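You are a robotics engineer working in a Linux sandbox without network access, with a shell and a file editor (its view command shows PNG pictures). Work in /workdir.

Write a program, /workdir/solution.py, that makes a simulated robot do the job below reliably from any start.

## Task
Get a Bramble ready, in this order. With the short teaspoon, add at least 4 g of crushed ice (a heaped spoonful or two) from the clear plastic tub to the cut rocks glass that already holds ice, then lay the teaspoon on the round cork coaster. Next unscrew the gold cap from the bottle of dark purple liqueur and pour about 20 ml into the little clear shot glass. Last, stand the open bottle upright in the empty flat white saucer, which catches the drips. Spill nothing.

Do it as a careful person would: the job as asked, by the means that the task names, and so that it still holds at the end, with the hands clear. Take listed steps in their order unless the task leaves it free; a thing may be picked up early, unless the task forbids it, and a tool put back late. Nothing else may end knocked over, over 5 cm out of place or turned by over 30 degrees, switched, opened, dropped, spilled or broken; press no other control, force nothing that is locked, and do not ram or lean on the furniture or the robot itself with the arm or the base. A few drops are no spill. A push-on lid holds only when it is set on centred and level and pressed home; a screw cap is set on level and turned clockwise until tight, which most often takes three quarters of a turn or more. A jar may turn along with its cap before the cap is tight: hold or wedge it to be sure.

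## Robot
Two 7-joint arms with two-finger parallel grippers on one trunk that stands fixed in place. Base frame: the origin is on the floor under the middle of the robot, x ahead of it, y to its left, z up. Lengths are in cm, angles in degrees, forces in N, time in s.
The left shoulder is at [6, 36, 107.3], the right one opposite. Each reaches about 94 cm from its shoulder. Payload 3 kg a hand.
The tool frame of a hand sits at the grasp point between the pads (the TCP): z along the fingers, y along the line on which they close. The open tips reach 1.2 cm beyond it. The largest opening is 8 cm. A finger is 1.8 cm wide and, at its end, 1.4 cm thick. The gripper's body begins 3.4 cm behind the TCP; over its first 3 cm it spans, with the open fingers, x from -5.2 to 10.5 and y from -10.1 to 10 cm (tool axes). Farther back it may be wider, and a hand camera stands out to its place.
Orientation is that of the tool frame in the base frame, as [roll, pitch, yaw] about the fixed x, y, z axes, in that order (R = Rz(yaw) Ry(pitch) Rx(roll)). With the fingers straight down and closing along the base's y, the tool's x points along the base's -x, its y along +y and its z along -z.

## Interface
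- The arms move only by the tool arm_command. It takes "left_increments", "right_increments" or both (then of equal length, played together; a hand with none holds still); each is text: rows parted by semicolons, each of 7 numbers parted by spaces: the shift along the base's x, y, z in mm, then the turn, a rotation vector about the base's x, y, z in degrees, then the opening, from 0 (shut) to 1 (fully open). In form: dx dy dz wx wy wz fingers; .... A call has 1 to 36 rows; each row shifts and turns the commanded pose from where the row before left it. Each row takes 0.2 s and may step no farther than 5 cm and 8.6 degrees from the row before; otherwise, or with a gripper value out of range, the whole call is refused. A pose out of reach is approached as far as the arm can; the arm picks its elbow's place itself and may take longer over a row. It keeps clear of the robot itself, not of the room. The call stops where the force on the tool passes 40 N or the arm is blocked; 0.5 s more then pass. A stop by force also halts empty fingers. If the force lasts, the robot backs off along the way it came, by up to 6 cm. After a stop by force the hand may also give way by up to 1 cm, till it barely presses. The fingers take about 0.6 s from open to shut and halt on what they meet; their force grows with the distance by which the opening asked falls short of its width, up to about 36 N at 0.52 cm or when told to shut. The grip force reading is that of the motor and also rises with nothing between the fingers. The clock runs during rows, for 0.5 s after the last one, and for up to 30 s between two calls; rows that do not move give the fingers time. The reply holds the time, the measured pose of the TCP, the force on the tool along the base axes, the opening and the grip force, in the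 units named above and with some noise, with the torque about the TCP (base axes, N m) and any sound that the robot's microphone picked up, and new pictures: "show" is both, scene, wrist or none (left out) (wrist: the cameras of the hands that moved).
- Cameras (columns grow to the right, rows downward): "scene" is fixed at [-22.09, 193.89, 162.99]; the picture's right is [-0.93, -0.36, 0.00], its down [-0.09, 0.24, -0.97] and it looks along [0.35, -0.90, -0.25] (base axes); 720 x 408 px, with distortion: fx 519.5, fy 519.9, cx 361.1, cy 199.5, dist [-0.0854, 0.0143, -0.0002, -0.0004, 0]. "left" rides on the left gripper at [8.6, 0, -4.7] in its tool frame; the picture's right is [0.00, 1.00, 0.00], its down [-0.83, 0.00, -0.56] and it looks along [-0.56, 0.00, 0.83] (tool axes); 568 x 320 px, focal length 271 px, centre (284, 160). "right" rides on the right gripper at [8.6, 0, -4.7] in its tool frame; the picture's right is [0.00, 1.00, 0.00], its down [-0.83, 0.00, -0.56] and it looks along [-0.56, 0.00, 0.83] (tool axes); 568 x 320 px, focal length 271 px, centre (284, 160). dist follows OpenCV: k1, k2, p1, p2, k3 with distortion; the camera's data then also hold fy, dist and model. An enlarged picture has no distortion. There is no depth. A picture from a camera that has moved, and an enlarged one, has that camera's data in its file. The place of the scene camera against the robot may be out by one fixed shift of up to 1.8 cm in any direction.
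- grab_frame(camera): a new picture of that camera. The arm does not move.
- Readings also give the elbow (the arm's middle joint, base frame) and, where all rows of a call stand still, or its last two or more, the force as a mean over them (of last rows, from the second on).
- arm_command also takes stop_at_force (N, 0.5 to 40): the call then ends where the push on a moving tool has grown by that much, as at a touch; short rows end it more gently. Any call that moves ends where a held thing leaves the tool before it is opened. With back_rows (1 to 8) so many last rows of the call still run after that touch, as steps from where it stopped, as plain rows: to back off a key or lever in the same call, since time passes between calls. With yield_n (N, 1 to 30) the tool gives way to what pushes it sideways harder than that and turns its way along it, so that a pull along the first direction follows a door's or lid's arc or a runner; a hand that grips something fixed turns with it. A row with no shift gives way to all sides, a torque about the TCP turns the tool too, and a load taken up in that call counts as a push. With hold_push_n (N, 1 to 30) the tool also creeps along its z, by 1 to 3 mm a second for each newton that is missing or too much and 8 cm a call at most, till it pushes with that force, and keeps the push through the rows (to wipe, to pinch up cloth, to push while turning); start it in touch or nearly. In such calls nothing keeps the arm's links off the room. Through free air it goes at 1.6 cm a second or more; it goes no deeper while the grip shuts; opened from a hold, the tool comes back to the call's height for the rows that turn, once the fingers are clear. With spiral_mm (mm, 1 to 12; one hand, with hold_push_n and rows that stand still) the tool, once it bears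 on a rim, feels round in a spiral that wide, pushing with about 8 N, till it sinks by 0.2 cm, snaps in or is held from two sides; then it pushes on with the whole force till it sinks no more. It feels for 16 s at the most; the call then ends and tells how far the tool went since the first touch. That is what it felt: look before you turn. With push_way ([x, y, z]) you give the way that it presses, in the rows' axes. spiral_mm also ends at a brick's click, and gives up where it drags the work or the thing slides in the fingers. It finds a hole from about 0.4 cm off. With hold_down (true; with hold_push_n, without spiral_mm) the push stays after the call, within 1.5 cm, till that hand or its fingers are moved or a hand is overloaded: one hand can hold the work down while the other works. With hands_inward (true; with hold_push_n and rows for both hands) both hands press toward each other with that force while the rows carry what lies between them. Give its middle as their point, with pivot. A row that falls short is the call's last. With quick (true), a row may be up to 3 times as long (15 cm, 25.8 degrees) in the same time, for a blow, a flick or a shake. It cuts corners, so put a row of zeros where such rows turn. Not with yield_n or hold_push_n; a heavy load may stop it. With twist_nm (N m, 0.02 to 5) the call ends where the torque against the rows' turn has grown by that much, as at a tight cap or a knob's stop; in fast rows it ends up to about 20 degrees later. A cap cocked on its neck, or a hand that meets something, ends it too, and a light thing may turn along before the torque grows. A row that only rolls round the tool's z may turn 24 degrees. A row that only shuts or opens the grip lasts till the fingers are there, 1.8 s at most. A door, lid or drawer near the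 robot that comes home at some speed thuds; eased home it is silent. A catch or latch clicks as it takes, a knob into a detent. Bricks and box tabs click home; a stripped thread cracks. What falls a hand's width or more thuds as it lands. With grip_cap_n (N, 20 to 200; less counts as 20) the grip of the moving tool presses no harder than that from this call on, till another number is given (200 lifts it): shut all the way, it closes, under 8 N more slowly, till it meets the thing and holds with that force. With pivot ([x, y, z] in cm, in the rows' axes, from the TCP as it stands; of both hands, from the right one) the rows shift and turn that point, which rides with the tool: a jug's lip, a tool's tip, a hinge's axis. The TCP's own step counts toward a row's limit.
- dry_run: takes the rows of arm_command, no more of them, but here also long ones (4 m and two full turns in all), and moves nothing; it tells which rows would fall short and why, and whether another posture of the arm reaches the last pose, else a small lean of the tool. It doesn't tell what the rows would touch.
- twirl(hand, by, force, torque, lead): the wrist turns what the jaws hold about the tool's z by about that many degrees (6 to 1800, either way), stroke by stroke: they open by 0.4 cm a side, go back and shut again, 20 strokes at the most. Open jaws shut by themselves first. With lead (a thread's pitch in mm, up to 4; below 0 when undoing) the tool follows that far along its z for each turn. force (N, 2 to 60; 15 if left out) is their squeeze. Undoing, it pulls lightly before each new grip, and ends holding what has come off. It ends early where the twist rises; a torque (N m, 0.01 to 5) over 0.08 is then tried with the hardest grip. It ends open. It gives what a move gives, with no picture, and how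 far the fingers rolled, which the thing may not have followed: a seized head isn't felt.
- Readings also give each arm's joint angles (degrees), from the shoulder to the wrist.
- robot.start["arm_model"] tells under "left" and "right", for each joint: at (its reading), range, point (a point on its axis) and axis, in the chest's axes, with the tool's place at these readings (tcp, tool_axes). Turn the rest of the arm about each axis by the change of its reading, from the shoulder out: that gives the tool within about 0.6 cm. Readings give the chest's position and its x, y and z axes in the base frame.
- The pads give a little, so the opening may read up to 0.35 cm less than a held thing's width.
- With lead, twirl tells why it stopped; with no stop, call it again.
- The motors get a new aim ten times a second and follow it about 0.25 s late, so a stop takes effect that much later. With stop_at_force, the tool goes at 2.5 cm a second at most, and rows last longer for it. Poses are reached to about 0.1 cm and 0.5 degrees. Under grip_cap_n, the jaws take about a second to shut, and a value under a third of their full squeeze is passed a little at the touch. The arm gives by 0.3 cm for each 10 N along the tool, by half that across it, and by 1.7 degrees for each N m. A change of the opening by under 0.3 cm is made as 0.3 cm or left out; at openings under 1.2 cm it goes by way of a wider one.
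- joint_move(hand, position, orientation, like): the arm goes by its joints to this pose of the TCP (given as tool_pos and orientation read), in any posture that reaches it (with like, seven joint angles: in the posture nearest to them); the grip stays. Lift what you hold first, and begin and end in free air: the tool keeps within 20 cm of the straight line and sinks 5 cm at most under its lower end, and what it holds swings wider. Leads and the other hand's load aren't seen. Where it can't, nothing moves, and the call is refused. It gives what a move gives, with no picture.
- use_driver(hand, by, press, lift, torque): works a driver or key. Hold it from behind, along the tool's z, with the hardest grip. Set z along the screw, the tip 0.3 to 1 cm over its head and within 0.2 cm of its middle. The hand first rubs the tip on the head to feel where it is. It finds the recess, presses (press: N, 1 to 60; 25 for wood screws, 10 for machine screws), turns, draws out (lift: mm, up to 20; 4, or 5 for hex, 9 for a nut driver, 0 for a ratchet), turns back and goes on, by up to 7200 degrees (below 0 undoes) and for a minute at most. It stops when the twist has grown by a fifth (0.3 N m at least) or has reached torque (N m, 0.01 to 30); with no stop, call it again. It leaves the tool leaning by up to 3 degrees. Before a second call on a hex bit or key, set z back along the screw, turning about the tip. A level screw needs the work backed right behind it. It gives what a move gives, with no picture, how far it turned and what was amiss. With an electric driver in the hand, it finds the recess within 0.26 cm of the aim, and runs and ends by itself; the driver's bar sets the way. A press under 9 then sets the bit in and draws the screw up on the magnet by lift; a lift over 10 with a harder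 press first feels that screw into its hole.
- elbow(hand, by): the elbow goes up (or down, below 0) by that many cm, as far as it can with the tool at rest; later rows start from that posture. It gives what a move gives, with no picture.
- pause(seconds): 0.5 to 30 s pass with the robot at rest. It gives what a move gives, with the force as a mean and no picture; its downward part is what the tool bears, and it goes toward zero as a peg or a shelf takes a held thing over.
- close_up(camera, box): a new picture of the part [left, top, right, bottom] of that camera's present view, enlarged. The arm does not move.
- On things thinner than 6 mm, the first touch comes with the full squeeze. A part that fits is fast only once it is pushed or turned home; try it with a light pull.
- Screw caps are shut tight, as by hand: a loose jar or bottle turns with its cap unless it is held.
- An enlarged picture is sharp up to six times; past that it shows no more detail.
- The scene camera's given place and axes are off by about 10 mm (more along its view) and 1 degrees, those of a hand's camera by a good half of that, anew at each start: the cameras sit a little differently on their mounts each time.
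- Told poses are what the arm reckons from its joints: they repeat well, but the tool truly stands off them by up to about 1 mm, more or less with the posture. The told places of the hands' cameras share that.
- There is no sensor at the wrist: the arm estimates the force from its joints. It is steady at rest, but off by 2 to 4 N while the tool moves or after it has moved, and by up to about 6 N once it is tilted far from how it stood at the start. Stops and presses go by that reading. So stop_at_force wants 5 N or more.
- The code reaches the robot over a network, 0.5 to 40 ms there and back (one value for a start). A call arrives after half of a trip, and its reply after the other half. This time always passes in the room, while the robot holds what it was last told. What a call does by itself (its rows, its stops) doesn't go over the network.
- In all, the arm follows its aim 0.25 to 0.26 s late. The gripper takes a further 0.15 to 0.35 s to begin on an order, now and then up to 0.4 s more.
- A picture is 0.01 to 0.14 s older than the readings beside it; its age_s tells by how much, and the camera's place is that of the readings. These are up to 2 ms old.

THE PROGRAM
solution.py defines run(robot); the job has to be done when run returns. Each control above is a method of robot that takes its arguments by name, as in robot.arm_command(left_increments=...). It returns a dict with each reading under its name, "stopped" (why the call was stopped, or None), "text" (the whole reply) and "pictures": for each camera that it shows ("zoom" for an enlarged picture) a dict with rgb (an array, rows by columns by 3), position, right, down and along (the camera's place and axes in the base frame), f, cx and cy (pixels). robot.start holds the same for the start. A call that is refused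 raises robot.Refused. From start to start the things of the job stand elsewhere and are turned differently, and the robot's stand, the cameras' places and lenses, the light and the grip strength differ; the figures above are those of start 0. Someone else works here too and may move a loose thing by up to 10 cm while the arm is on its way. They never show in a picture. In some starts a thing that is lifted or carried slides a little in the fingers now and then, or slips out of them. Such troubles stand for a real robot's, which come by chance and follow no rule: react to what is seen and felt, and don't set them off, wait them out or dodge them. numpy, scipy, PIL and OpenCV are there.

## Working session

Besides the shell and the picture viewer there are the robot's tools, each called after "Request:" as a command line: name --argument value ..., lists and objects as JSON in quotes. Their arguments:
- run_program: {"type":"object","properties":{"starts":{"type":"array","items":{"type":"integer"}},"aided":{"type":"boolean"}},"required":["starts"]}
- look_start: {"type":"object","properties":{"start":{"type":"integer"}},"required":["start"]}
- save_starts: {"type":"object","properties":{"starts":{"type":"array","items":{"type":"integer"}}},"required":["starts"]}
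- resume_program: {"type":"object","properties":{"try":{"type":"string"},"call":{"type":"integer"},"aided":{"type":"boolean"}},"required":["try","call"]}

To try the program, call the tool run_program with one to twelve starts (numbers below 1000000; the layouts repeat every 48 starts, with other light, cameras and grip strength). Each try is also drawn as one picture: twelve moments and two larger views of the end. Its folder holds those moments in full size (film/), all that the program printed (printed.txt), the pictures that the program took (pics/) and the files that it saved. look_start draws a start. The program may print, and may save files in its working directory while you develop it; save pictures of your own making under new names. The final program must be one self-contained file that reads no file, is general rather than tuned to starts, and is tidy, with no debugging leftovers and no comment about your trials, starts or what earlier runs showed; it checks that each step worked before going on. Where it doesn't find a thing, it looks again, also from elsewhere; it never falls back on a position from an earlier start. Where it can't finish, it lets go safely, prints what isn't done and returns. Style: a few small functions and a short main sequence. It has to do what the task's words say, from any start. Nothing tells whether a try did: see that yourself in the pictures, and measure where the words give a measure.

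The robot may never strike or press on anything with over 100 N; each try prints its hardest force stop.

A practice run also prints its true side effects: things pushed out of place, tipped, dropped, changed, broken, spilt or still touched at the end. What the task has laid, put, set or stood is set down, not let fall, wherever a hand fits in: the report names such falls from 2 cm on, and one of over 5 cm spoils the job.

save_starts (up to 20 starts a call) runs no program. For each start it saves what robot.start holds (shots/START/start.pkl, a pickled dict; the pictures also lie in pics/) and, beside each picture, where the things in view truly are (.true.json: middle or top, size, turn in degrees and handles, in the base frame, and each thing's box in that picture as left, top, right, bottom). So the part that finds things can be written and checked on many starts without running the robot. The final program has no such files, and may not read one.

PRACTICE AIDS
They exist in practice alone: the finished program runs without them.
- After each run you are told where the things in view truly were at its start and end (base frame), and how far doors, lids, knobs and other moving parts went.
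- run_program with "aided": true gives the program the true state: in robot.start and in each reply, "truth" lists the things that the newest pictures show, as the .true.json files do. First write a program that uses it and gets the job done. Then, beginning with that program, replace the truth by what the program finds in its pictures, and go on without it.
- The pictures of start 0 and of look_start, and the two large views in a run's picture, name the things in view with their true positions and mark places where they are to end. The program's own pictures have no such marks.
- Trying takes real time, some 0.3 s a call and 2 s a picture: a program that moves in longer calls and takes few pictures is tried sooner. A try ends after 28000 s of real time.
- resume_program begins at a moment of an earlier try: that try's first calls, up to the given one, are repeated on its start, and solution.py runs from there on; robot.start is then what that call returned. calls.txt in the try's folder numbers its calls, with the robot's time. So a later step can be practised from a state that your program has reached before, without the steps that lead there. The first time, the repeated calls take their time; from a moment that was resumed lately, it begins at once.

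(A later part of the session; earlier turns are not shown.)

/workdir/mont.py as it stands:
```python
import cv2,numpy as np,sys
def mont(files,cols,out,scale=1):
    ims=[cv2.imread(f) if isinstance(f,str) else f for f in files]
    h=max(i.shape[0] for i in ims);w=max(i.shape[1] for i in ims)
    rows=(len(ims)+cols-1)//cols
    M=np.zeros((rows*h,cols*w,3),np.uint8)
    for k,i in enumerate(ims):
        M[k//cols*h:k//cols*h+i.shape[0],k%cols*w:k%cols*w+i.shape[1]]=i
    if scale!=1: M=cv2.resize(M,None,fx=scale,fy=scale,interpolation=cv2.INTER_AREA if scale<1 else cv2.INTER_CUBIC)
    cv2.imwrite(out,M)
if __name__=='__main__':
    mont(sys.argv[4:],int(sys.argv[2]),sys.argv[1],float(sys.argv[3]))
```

```bash
cd /workdir; ls; ls dev; cat dev/p1_motion.py
```

```text
dev
last.sh
lay.py
lay2.py
mont.py
pics
runs
shots
solution.py
start0
t1.py
t2.py
t3.py
v
base0.py
base1.py
e1.py
e2.py
e3.py
e4.py
e5.py
e6.py
io_.py
kin.py
p1_motion.py
"""Get a Bramble ready: spoon ice into the rocks glass, then pour a shot of liqueur.

Lengths are in cm and angles in degrees, in the base frame. A pose is (position, tool axes),
a path is a list of poses, and a thing's place on the counter is (x, y, yaw).
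"""
from itertools import product

import cv2
import numpy as np
from scipy.optimize import least_squares
from scipy.spatial.transform import Rotation

COUNTER = 90.0
UP = np.array([0.0, 0.0, 1.0])

# Half length, half width, corner radius and height of each thing.
SHAPES = {
    "tub": (8.9, 6.3, 2.3, 8.6),
    "rocks glass": (4.1, 4.1, 4.1, 9.6),
    "teaspoon": (7.0, 1.45, 1.45, 1.4),
    "coaster": (5.0, 5.0, 5.0, 0.6),
    "bottle": (3.0, 3.0, 3.0, 22.6),
    "shot glass": (2.5, 2.5, 2.5, 6.0),
    "saucer": (6.8, 6.8, 6.8, 1.8),
    "cap": (1.55, 1.55, 1.55, 2.0),
}

# The hand camera's place and its right, down and along axes, in the tool frame.
CAMERA_PLACE = np.array([8.6, 0.0, -4.7])
CAMERA_AXES = np.array([[0.0, 1.0, 0.0], [-0.827, 0.0, -0.562], [-0.562, 0.0, 0.827]])

# Balls (x, y, z, radius) in the tool frame that cover the gripper's body, camera and wrist.
HAND_BALLS = np.array(
    [(x, y, z, 1.0) for y in np.linspace(-9.1, 9.1, 8)
     for x, z in ((2.1, -4.4), (-1.6, -4.4), (-4.3, -5.3), (2.1, -8.5), (-4.2, -8.5))]
    + [(8.7, 0, -5.3, 2.1), (5, 0, -7.5, 1.2), (5, 5, -13, 2.8)]
    + [(0, 0, z, 5.3) for z in (-13, -17, -21, -25)])
NO_BALLS = np.zeros((0, 4))

# Elbow-up postures from which the inverse kinematics sets out, one for each way of the wrist.
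POSTURES = np.array([(0, 10, 0, 100, j5, 70, j7) for j5 in (-100, 0, 100) for j7 in (-150, -45, 60)], float)


class Setback(Exception):
    """A step did not go as it should."""


# ---------------------------------------------------------------- geometry

def spin(axis, angle):
    return Rotation.from_rotvec(np.multiply.outer(angle, np.asarray(axis, float)), degrees=True).as_matrix()


def toward(heading):
    return np.array([np.cos(np.radians(heading)), np.sin(np.radians(heading)), 0.0])


def bearing(vector):
    return np.degrees(np.arctan2(vector[1], vector[0]))


def swing(a, b):
    """The smaller angle between two headings."""
    return abs((a - b + 180) % 360 - 180)


def over(place, height=0.0):
    return np.array([place[0], place[1], COUNTER + height])


def apart(a, b):
    return np.hypot(a[0] - b[0], a[1] - b[1])


def raised(pose, by):
    return pose[0] + by * UP, pose[1]


def tool_axes(heading, lean):
    """The camera's side faces the heading; the fingers swing that way from straight down by lean."""
    return spin(UP, heading) @ spin((0, 1, 0), -lean) @ np.diag([1.0, -1.0, -1.0])


def view_pose(point, distance, heading, down):
    """The camera looks along the heading and down at the point, which shows clear of the fingers."""
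    axes = tool_axes(heading + 180, down - 63)
    sight = np.cos(np.radians(down)) * toward(heading) - np.sin(np.radians(down)) * UP
    return point - distance * sight - axes @ CAMERA_PLACE, axes


def gaps(balls, blocks):
    """The distance from each ball to the nearest block. The tub counts by its sloping wall only."""
    least = np.full(balls.shape[:-1], 99.0)
    for name, (x, y, yaw), (length, width, corner, height) in blocks:
        local = np.abs((balls[..., :2] - (x, y)) @ spin(UP, yaw)[:2, :2]) - (length - corner, width - corner)
        side = np.linalg.norm(np.maximum(local, 0), axis=-1) + np.minimum(local.max(-1), 0) - corner
        top = balls[..., 2] - COUNTER - height
        if name == "tub":
            side = np.maximum(side, -side - 0.8 + 0.1 * np.minimum(top, 0))
        gap = np.hypot(np.maximum(side, 0), np.maximum(top, 0)) + np.minimum(np.maximum(side, top), 0)
        least = np.minimum(least, gap - balls[..., 3])
    return least


# ---------------------------------------------------------------- the arms

class Linkage:
    """Kinematics of one arm, for many postures at once."""

    def __init__(self, start, name):
        model, chest = start["arm_model"][name], np.array(start["chest axes"])
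        self.zero = np.array(model["at"])
        self.low, self.high = np.array(model["range"]).T
        self.points = np.array(model["point"]) @ chest + start["chest position"]
        self.axes = np.array(model["axis"]) @ chest
        self.tcp = np.array(model["tcp"]) @ chest + start["chest position"]
        self.tool = Rotation.from_matrix((np.array(model["tool_axes"]) @ chest).T).as_matrix()

    def forward(self, q):
        """The tool's position and axes, the joints' points, and the Jacobian (30 cm weigh as a radian)."""
        turn, shift, points, axes = np.tile(np.eye(3), (len(q), 1, 1)), np.zeros((len(q), 3)), [], []
        for j in range(7):
            points.append(turn @ self.points[j] + shift)
            axes.append(turn @ self.axes[j])
            turn = turn @ spin(self.axes[j], q[:, j] - self.zero[j])
            shift = points[j] - turn @ self.points[j]
        tcp, points, axes = turn @ self.tcp + shift, np.stack(points, 1), np.stack(axes, 1)
        jacobian = np.concatenate([np.cross(axes, tcp[:, None] - points) / 30, axes], 2).transpose(0, 2, 1)
        return tcp, turn @ self.tool, points, jacobian

    def solve(self, q, position, axes, rounds, centring=0.0):
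        """The postures near q that reach the poses, and whether they do."""
        for left in range(rounds, -1, -1):
            tcp, tool, _, jacobian = self.forward(q)
            twist = Rotation.from_matrix(axes @ tool.transpose(0, 2, 1)).as_rotvec()
            error = np.concatenate([(position - tcp) / 30, twist], 1)[..., None]
            if left == 0:
                return q, np.linalg.norm(error[..., 0], axis=1) < 0.01
            drift = -centring * (left > 3) * ((2 * q - self.low - self.high) / (self.high - self.low))[..., None] ** 3
            back = jacobian.transpose(0, 2, 1)
            step = (drift + back @ np.linalg.solve(jacobian @ back + 0.002 * np.eye(6), error - jacobian @ drift))[..., 0]
            step /= np.maximum(1, np.abs(step).max(1, keepdims=True) / 0.4)
            q = np.clip(q + np.degrees(step), self.low, self.high)


class Arm:
    """One arm with its gripper and camera."""

    def __init__(self, bar, name):
        self.bar, self.name = bar, name
        self.linkage = Linkage(bar.robot.start, name)
        self.shoulder = self.linkage.points[0]
        self.opening = 1.0
        self.load = NO_BALLS
        self.camera_error = np.zeros(6)

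    def read(self, what):
        return np.array(self.bar.reading[f"{self.name}_{what}"], float)

    @property
    def other(self):
        return next(arm for arm in self.bar.arms if arm is not self)

    @property
    def pose(self):
        return self.read("tool_pos"), Rotation.from_euler("xyz", self.read("orientation"), degrees=True).as_matrix()

    def balls(self, q):
        """Balls that cover the forearm, the hand, the fingers and the load, in that order."""
        tcp, tool, points, jacobian = self.linkage.forward(q)
        wrist, elbow = points[:, 5], points[:, 3]
        forearm = np.stack([wrist + 8 * jacobian[:, 3:, 5]] + [wrist + t * (elbow - wrist) for t in np.linspace(0, 1, 5)], 1)
        half = self.read("width") / 2
        fingers = [(0, side * (half + r - 0.3), z, r) for side in (-1, 1) for z, r in ((0.2, 1.0), (-2.0, 1.4))]
        riding = np.concatenate([HAND_BALLS, fingers, self.load])
        centres = np.concatenate([forearm, tcp[:, None] + riding[:, :3] @ tool.transpose(0, 2, 1)], 1)
        radii = np.concatenate([(5, 6, 7.5, 7.5, 7, 7), riding[:, 3]])
        return np.concatenate([centres, np.broadcast_to(radii[:, None], (len(q), len(radii), 1))], 2)

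    def strain(self, q, blocks, others):
        """How near postures come to a collision, a joint's limit or a singularity; inf if too near."""
        balls = self.balls(q)
        body = balls[:, :6 + len(HAND_BALLS)]
        room = np.minimum(gaps(balls, blocks).min(1), (body[..., 2] - body[..., 3]).min(1) - COUNTER)
        squares = (balls[..., :3] ** 2).sum(-1)[..., None] + (others[:, :3] ** 2).sum(-1) - 2 * balls[..., :3] @ others[:, :3].T
        elbowroom = (np.sqrt(np.abs(squares)) - balls[..., 3:] - others[:, 3]).min((1, 2))
        play = np.minimum(q - self.linkage.low, self.linkage.high - q).min(1)
        jacobian = self.linkage.forward(q)[3]
        agility = np.sqrt(np.abs(np.linalg.eigvalsh(jacobian @ jacobian.transpose(0, 2, 1))[:, 0]))
        ease = np.stack([room / 2.5, elbowroom / 8, play / 30, agility / 0.3])
        return np.where(ease.min(0) > 0.12, (np.maximum(1 - ease, 0) ** 2).sum(0), np.inf)

    def plan(self, paths, dislike=0.0, skip=(), jump=True, others=NO_BALLS):
        """Choose the easiest clear path: its index and the postures along it, or None.

        With jump the arm goes to the path's first pose by its joints, else in a straight line.
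        """
        here, blocks = self.read("joint angles"), self.bar.blocks(skip)
        others = np.concatenate([others, self.other.balls(self.other.read("joint angles")[None])[0]])
        paths = paths if jump else [[self.pose] + path for path in paths]
        positions, axes = (np.array([[pose[part] for pose in path] for path in paths]) for part in (0, 1))
        seeds = np.vstack([here, POSTURES]) if jump else here[None]
        index = np.repeat(np.arange(len(paths)), len(seeds))
        q = np.tile(seeds, (len(paths), 1))
        cost = np.broadcast_to(dislike, len(paths))[index].astype(float)
        if jump:
            q, reached = self.linkage.solve(q, positions[index, 0], axes[index, 0], 22, centring=0.3)
            index, q, cost = index[reached], q[reached], cost[reached]
            for share in np.linspace(1, 0.125, 8) if len(q) else ():
                cost = cost + (0.5 if share == 1 else 0.05) * self.strain(here + share * (q - here), blocks, others)
            cost = cost + np.abs(q - here).sum(1) / 1500
        trail = q[:, None]
        for k in range(1, positions.shape[1]):
            shift = positions[:, k] - positions[:, k - 1]
            twist = Rotation.from_matrix(axes[:, k] @ axes[:, k - 1].transpose(0, 2, 1)).as_rotvec()
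            steps = int(max(np.linalg.norm(shift, axis=1).max() / 4, np.linalg.norm(twist, axis=1).max() / 0.3)) + 1
            for share in np.arange(1, steps + 1) / steps:
                clear = np.isfinite(cost)
                index, q, cost, trail = index[clear], q[clear], cost[clear], trail[clear]
                if not len(q):
                    return None
                turned = Rotation.from_rotvec(share * twist[index]).as_matrix() @ axes[index, k - 1]
                q, reached = self.linkage.solve(q, positions[index, k - 1] + share * shift[index], turned, 4)
                cost = cost + np.where(reached, self.strain(q, blocks, others), np.inf) * 2 / steps / positions.shape[1]
            trail = np.concatenate([trail, q[:, None]], 1)
        if not np.isfinite(cost).any():
            return None
        best = np.argmin(cost)
        self.last_cost = cost[best]
        return index[best], trail[best]
```

```bash
cd /workdir; cat dev/base1.py; cat dev/io_.py; cat last.sh; cat t3.py
```

```text
def project(pic, P):
    d = np.asarray(P, float) - pic['position']
    z = d @ pic['along']
    return np.stack([pic['cx'] + pic['f']*(d@pic['right'])/z, pic['cy'] + pic['f']*(d@pic['down'])/z], -1)
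CAM = np.array([8.6, 0, -4.7]); CAMAX = np.array([[0, 1, 0], [-.827, 0, -.562], [-.562, 0, .827]])
class Rig:
    def __init__(s, robot):
        s.robot = robot; s.r = robot.start; s.open = {h: (1 if s.r[h+'_width']>7.5 else 0) for h in ('left','right')}
    def pose(s, h):
        return np.array(s.r[h+'_tool_pos'], float), Rot.from_euler('xyz', s.r[h+'_orientation'], degrees=True).as_matrix()
    def rows(s, h, way, step=4.0, turn=8.0, opening=None):
        p, R = s.pose(h); rows = []
        o = s.open[h] if opening is None else opening
        for q, Q in way:
            w = Rot.from_matrix(Q @ R.T).as_rotvec(degrees=True); d = np.asarray(q) - p
            n = max(1, int(np.ceil(max(np.linalg.norm(d)/step, np.linalg.norm(w)/turn))))
            rows += [[*(d*10/n), *(w/n), o]]*n
            p, R = np.asarray(q, float), Q
        return rows
    def play(s, h, rows, **kw):
        for i in range(0, len(rows), 36):
            t = '; '.join(' '.join('%.3f' % v for v in r) for r in rows[i:i+36])
            s.r = s.robot.arm_command(**{h+'_increments': t}, **kw)
            s.open[h] = rows[i:i+36][-1][6]
            if s.r['stopped']: print('STOP', s.r['stopped']); break
        return s.r
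    def tell(s, h, p, R):
        e = np.linalg.norm(s.pose(h)[0]-p); a = np.degrees(Rot.from_matrix(R@s.pose(h)[1].T).magnitude())
        print('go', h, np.round(p,1), 'err %.2f %.1f' % (e, a), s.r[h+'_joint angles'], 't', s.r['time'], 'F', s.r[h+'_contact_force'], 'T', s.r[h+'_ft_torque'], 'w', s.r[h+'_width'], s.r.get('sound',''))
    def path(s, h, way, step=4.0, turn=8.0, opening=None, **kw):
        s.play(h, s.rows(h, way, step, turn, opening), **kw); s.tell(h, *way[-1]); return s.r
    def go(s, h, p, R=None, step=4.0, turn=8.0, opening=None, **kw):
        if R is None: R = s.pose(h)[1]
        return s.path(h, [(np.array(p,float), R)], step, turn, opening, **kw)
    def jump(s, h, p, R, like):
        s.r = s.robot.joint_move(hand=h, position=[float(v) for v in p], orientation=[float(v) for v in Rot.from_matrix(R).as_euler('xyz', degrees=True)], like=[float(v) for v in like])
        s.tell(h, np.array(p), R)
    def grip(s, h, o, **kw):
        s.play(h, [[0]*6+[o]], **kw); print('grip', s.r[h+'_width'], s.r[h+'_grip_force'])
    def zoom(s, h, P, size):
        p, R = s.pose(h); ax = CAMAX @ R.T
        pic = dict(position=p + R@CAM, right=ax[0], down=ax[1], along=ax[2], f=s.robot.start['pictures'][h]['f'] if h in s.robot.start.get('pictures',{}) else 271., cx=284, cy=160)
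        u, v = project(pic, P); r = size*pic['f']/np.linalg.norm(np.array(P)-pic['position'])
        box = [int(max(0,u-r)), int(max(0,v-r)), int(min(567,u+r)), int(min(319,v+r))]
        z = s.robot.close_up(camera=h, box=box); s.truth = {t['name']: t for t in z.get('truth', [])}
        return z['pictures']['zoom']
def view(P, dist, heading, down, up=False):
    R = aim(heading, 90-down+34.2) if up else aim(heading+180, -(90-down-34.2))
    return np.array(P) - R@CAMAX[2]*dist - R@CAM, R
def flat(pic, c, z, half, res):
    g = np.arange(-half, half, res); X, Y = np.meshgrid(c[0]+g, c[1]+g, indexing='ij')
    uv = project(pic, np.stack([X, Y, np.full_like(X, z)], -1)).astype(np.float32)
    return cv2.remap(pic['rgb'], uv[..., 0], uv[..., 1], cv2.INTER_LINEAR)
def relief(A, B, c):
    zs = np.arange(91, 99, .2); S = []
    for z in zs:
        a, b = [flat(p, c, z, 9, .1).mean(2).astype(np.float32) for p in (A, B)]
        a, b = [x - cv2.GaussianBlur(x, (0, 0), 4) for x in (a, b)]
        m = lambda x: cv2.GaussianBlur(x, (0, 0), 6)
        S.append(m(a*b)/np.sqrt(m(a*a)*m(b*b)+1))
    S = np.array(S); return zs[S.argmax(0)], S.max(0)
import json,cv2,numpy as np,glob,pickle
def load(path):
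    d=json.load(open(path[:-4]+'.json')); p={k:(np.array(v) if isinstance(v,list) else v) for k,v in d.items()}
    p['rgb']=cv2.imread(path)[:,:,::-1].copy(); return p
def project(pic, P):
    d = np.asarray(P, float) - pic['position']
    z = d @ pic['along']
    return np.stack([pic['cx'] + pic['f']*(d@pic['right'])/z, pic['cy'] + pic['f']*(d@pic['down'])/z], -1)
def things(s):
    th={}
    for c in ['scene','left','right']:
        for t in json.load(open(f'/workdir/shots/{s}/pics/000_{c}.true.json'))['things']: th[t['name']]=t
    return th
def start(s): return pickle.load(open(f'/workdir/shots/{s}/start.pkl','rb'))
ls -d runs/* | sort | tail -${1:-1}
import sys,time; sys.path.insert(0,'dev')
from p1_motion import *
from io_ import things,start
NAMES={'teaspoon':'teaspoon','ice tub':'tub','cut rocks glass':'rocks glass','spare coaster':'coaster','blackberry liqueur bottle':'bottle','shot glass':'shot glass','lemon slice dish':'saucer'}
for s in range(32):
    T=things(s); pl={v:(*T[k]['centre'][:2],T[k]['yaw']) for k,v in NAMES.items()}
    blocks=[(n,p,SHAPES[n]) for n,p in pl.items() if n!='teaspoon']
    sp=pl['teaspoon']
    def room(s_,flip,lean):
        R=tool_axes(sp[2]+flip,lean); p=over(sp,1.6)+s_*toward(sp[2])
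        B=np.c_[p+HAND_BALLS[:,:3]@R.T,HAND_BALLS[:,3]]
        return min(gaps(B,blocks).min(),(B[:,2]-B[:,3]).min()-90)
    std=[room(x,0,25) for x in(-3,-2.3,-1.3)]
    alt=max((room(x,f,l),x,f,l) for x in(-5.5,-4,-2.3,0,1.2) for f in(0,180) for l in(-10,0,15,30,40))
    bowl=max((room(4.65,f,l),f,l) for f in(0,180) for l in(-10,0,15,30,40))
    print(s,'yaw',sp[2],'std',np.round(std,1),'alt',np.round(alt,1),'bowl',np.round(bowl,1), 'rel', np.round((over(sp)-over(pl['tub']))[:2],1))
```

```bash
cd /workdir; cat dev/e4.py; cat dev/e5.py; cat dev/e6.py; cat shots/0/pics/000_scene.true.json | head -150
```

```text
def run(robot):
    np.set_printoptions(precision=1,suppress=True,linewidth=200)
    g = Rig(robot)
    tub = np.array([72,25,94.3]); rk = np.array([71.7,3.7,94.8]); G=25
    off = aim(0, G).T @ np.array([7.0, 0, -.4])
    def at(b, hd, p):
        R = aim(hd, G-p); return np.array(b) - R@off, R
    g.go('right', *view(tub+[0,-12,5], 52, 45, 15, False))
    for x, h, prof, dump in [(74, 95.1, [(-3.5,2.5,40),(-1.5,-.2,40),(0,-.8,35),(.3,.3,30),(.3,2.5,25)], (70,80)),
                       (71, 94.6, [(-3.5,2.5,40),(-1.5,0,40),(0,-.6,38),(.3,.5,35),(.3,2.5,32)], (80,))]:
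        P = lambda s, z, p: at([x, 21.3-s, z], -90, p)
        g.go('left', *P(-3.5, 104, 40))
        g.path('left', [P(s, h+z, p) for s, z, p in prof]+[P(.6, 101, 25), P(.6, 102.5, 0)], step=1, turn=4)
        robot.grab_frame(camera='left')
        g.path('left', [at([rk[0], rk[1], 102.5], -130, 0)], step=1.5, turn=3)
        for p in dump:
            g.path('left', [at([rk[0], rk[1], 102.6], -130, p)], step=1, turn=5)
            g.zoom('right', rk+[0,0,6], 5.5)
        robot.pause(seconds=1); robot.grab_frame(camera='left')
        g.path('left', [at([rk[0], rk[1], 105], -110, 30)])
    robot.grab_frame(camera='left')
    co = np.array([56.6,33.9,90.6])
    g.go('left', *at([60,34,112], -90, 0))
    hd = -70
    b = co + 3.3*way(hd) + [0,0,1.2]
    g.go('left', *at(b+[0,0,8], hd, 0)); robot.grab_frame(camera='left')
    g.go('left', *at(b+[0,0,1], hd, 0))
    g.go('left', *at(b+[0,0,-.6], hd, 0), step=.2, stop_at_force=5)
    g.grip('left', .35)
    g.go('left', g.pose('left')[0]+[0,0,18]); r=robot.grab_frame(camera='left'); print([t for t in r['truth'] if t['name']=='teaspoon'])
    g.go('left', *view([66,14,90], 32, 0, 65)); robot.grab_frame(camera='left')
def run(robot):
    np.set_printoptions(precision=1,suppress=True,linewidth=200)
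    g = Rig(robot)
    T = {t['name']: t for t in robot.start['truth']}
    bo = np.array(T['blackberry liqueur bottle']['centre']); sh = np.array(T['shot glass']['centre'])
    def tr(*names):
        for t in g.r['truth']:
            if t['name'].split()[-1] in names: print('    ', t)
    a = 60; R = aim(a, 86)
    p = np.array([bo[0], bo[1], 98.3]) - .3*R[:, 2]
    pre = p - 7*way(a)
    g.jump('right', pre+[0,0,22], R, [-30,15,43,110,103,46,30])
    g.go('right', pre); robot.grab_frame(camera='right')
    g.go('right', p, step=1.5)
    g.grip('right', 0)
    g.go('right', p+[0,0,12], step=1.5); robot.grab_frame(camera='right')
    st = np.array([52, -5, 108.])
    g.go('right', st, aim(a, 86), step=2); tr('bottle', 'lid')
    cap = g.pose('right')[0] + .3*R[:, 2] + [0,0,112.6-98.3]
    g.go('left', cap+[0,6,12], aim(180, 0)); g.go('left', cap+[0,0,6]); robot.grab_frame(camera='left')
    g.go('left', cap+[0,0,-.5], step=1.5, opening=.65); tr('bottle', 'lid')
    for k in range(3):
        g.r = robot.twirl(hand='left', by=-720, force=30, torque=1.5, lead=-3)
        print(g.r['text'].split('time')[0], {k: v for k, v in g.r.items() if not k.startswith(('left_','right_','chest')) and k not in ('truth','text','pictures')}); g.tell('left', cap, aim(180,0)); tr('bottle', 'lid')
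        if g.r['left_width'] < 3.3: break
    g.open['left'] = 0 if g.r['left_width'] < 3.3 else .6
    g.go('left', g.pose('left')[0]+[0,0,6], step=1); robot.grab_frame(camera='left'); tr('bottle', 'lid')
def run(robot):
    np.set_printoptions(precision=1,suppress=True,linewidth=200)
    g = Rig(robot); g.open['right']=0
    sh = np.array([61.2,-12.6,90.])
    g.go('left', [53,8,125], aim(180,0)); g.go('left', [53,8,93.])
    g.go('left', [53,8,91], step=.3, stop_at_force=5); g.grip('left', .6); g.go('left', [53,10,112])
    lip = aim(0,86).T @ np.array([.3,0,14.1])
    d, a = 100, 60
    def at(th, lift=0):
        R = turn(way(d+90), th) @ aim(a, 86)
        t = np.radians(th)
        L = sh - 1.0*way(d); L[2] = max(98.3, 93+22.3*np.cos(t)+3*np.sin(t)) + lift
        return L - R@lip, R
    g.go('right', *at(0, 7), step=2)
    g.path('right', [at(t, 3) for t in (20,40,60,70)], step=2, turn=5)
    g.go('left', *view(sh+[0,0,3], 27, -30, 18))
    def shot():
        return g.zoom('left', sh+[0,0,5], 6)
    ref = shot()
    def level(pic):
        zs = np.arange(90.5, 96, .05)
        n = np.cross(pic['along'], UP); n /= np.linalg.norm(n)
        P = sh[None,None] + (zs-90)[:,None,None]*UP + np.linspace(-1.2,1.2,13)[None,:,None]*n
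        uv = project(pic, P).astype(np.float32)
        a, b = [cv2.remap(p['rgb'], uv[...,0], uv[...,1], 1).mean(2) for p in (pic, ref)]
        return (np.median((a+5)/(b+5), 1) < .6).sum()*.05
    th = 76; g.go('right', *at(th), step=1, turn=3)
    last = 0
    for k in range(40):
        pic = shot(); L = level(pic)
        print('th', th, 't', g.r['time'], 'dark %.2f' % L, g.r['right_contact_force'], [l for l in g.r['text'].split('\n') if 'sound' in l or 'hear' in l])
        if L > 2.9: break
        if L < .2: th += 1.5
        elif L-last < .2: th += .5
        last = L
        g.play('right', g.rows('right', [at(th)]))
    g.go('right', *at(th-12), step=2, turn=6); print('dark', level(shot()))
    g.path('right', [at(t, 3) for t in (60,40,20,0)], step=2, turn=5); print('dark', level(shot()))
    g.zoom('left', sh+[0,0,3], 3.5); print(g.truth)
{"time_s": 0.0, "things": [{"name": "teaspoon", "centre": [56.4, 19.3, 90.7], "size": [14.0, 2.9, 1.4], "yaw": 16.0, "tilt": 0, "foot_top_z": [90.0, 91.4], "handles": [[54.5, 18.8, 90.7]], "box": [318, 251, 352, 255]}, {"name": "ice tub", "centre": [72.0, 25.0, 94.3], "size": [17.8, 12.6, 8.6], "yaw": 90.0, "tilt": 0, "foot_top_z": [90.0, 98.6], "box": [268, 226, 314, 262]}, {"name": "cut rocks glass", "centre": [71.7, 3.7, 94.8], "size": [8.2, 8.2, 9.6], "yaw": -85.0, "tilt": 0, "foot_top_z": [90.0, 99.6], "box": [306, 214, 325, 241]}, {"name": "spare coaster", "centre": [56.6, 33.9, 90.3], "size": [10.0, 10.0, 0.6], "yaw": 150.0, "tilt": 0, "foot_top_z": [90.0, 90.6], "box": [305, 261, 332, 273]}, {"name": "blackberry liqueur bottle", "centre": [73.4, -16.3, 101.1], "size": [6.0, 6.0, 22.3], "yaw": -77.0, "tilt": 0, "foot_top_z": [90.0, 112.3], "box": [325, 182, 338, 227]}, {"name": "shot glass", "centre": [61.2, -12.6, 93.0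], "size": [5.0, 4.9, 6.0], "yaw": 30.0, "tilt": 0, "foot_top_z": [90.0, 96.0], "box": [347, 215, 358, 231]}, {"name": "lemon slice dish", "centre": [56.8, -30.1, 90.9], "size": [13.6, 13.3, 1.8], "yaw": -125.0, "tilt": 0, "foot_top_z": [90.0, 91.8], "box": [361, 213, 390, 224]}, {"name": "lid", "centre": [73.4, -16.3, 111.6], "size": [3.1, 3.1, 2.0], "yaw": -77.0, "tilt": 0, "foot_top_z": [110.6, 112.6], "box": [327, 177, 334, 183]}]}
```

View /workdir/start0/pics/000_scene.png

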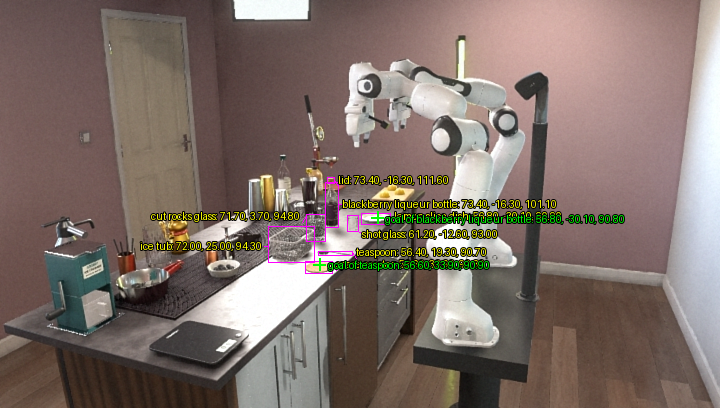

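```bash
cd /workdir; ls v | head -80; cat lay2.py
```

```text
m1.png
m2.png
import json,pickle,glob,sys,cv2,numpy as np
from mont import mont
ims=[]
def things(s):
    th={}
    for c in ['scene','left','right']:
        for t in json.load(open(f'shots/{s}/pics/000_{c}.true.json'))['things']: th[t['name']]=t
    return th
if __name__=='__main__':
  for s in range(32):
    th=things(s)
    st=pickle.load(open(f'shots/{s}/start.pkl','rb'))
    im=np.full((240,400,3),255,np.uint8)
    P=lambda x,y:(int(200-y*2.2),int(230-x*2.2))
    for n,t in th.items():
        x,y,z=t['centre']; 
        col={'teaspoon':(0,0,0),'ice tub':(255,0,0),'cut rocks glass':(255,150,0),'spare coaster':(0,120,200),'blackberry liqueur bottle':(150,0,150),'shot glass':(0,170,0),'lemon slice dish':(150,150,150)}.get(n,(0,0,255))
        if n in('teaspoon','ice tub','bar spoon'):
            a=np.radians(t['yaw']);u=np.array([np.cos(a),np.sin(a)]);v=np.array([-u[1],u[0]])
            pts=[P(*(np.array([x,y])+i*u*t['size'][0]/2+j*v*t['size'][1]/2)) for i,j in[(1,1),(1,-1),(-1,-1),(-1,1)]]
            cv2.polylines(im,[np.array(pts)],True,col,1)
            if n=='teaspoon': cv2.circle(im,P(*(np.array([x,y])+5*u)),4,col,-1)
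        else: cv2.circle(im,P(x,y),int(t['size'][0]*1.1),col,2)
    for y in(36,-36): cv2.circle(im,P(6,y),6,(0,0,0),2)
    for h in('left','right'): cv2.drawMarker(im,P(*st[h+'_tool_pos'][:2]),(0,0,0),cv2.MARKER_CROSS,6)
    cv2.putText(im,str(s)+' z%.0f'%th['ice tub']['foot_top_z'][0],(5,20),0,.6,(0,0,0),2); cv2.rectangle(im,(0,0),(399,239),(0,0,0))
    ims.append(im)
  mont(ims,5,'v/m1.png')
```

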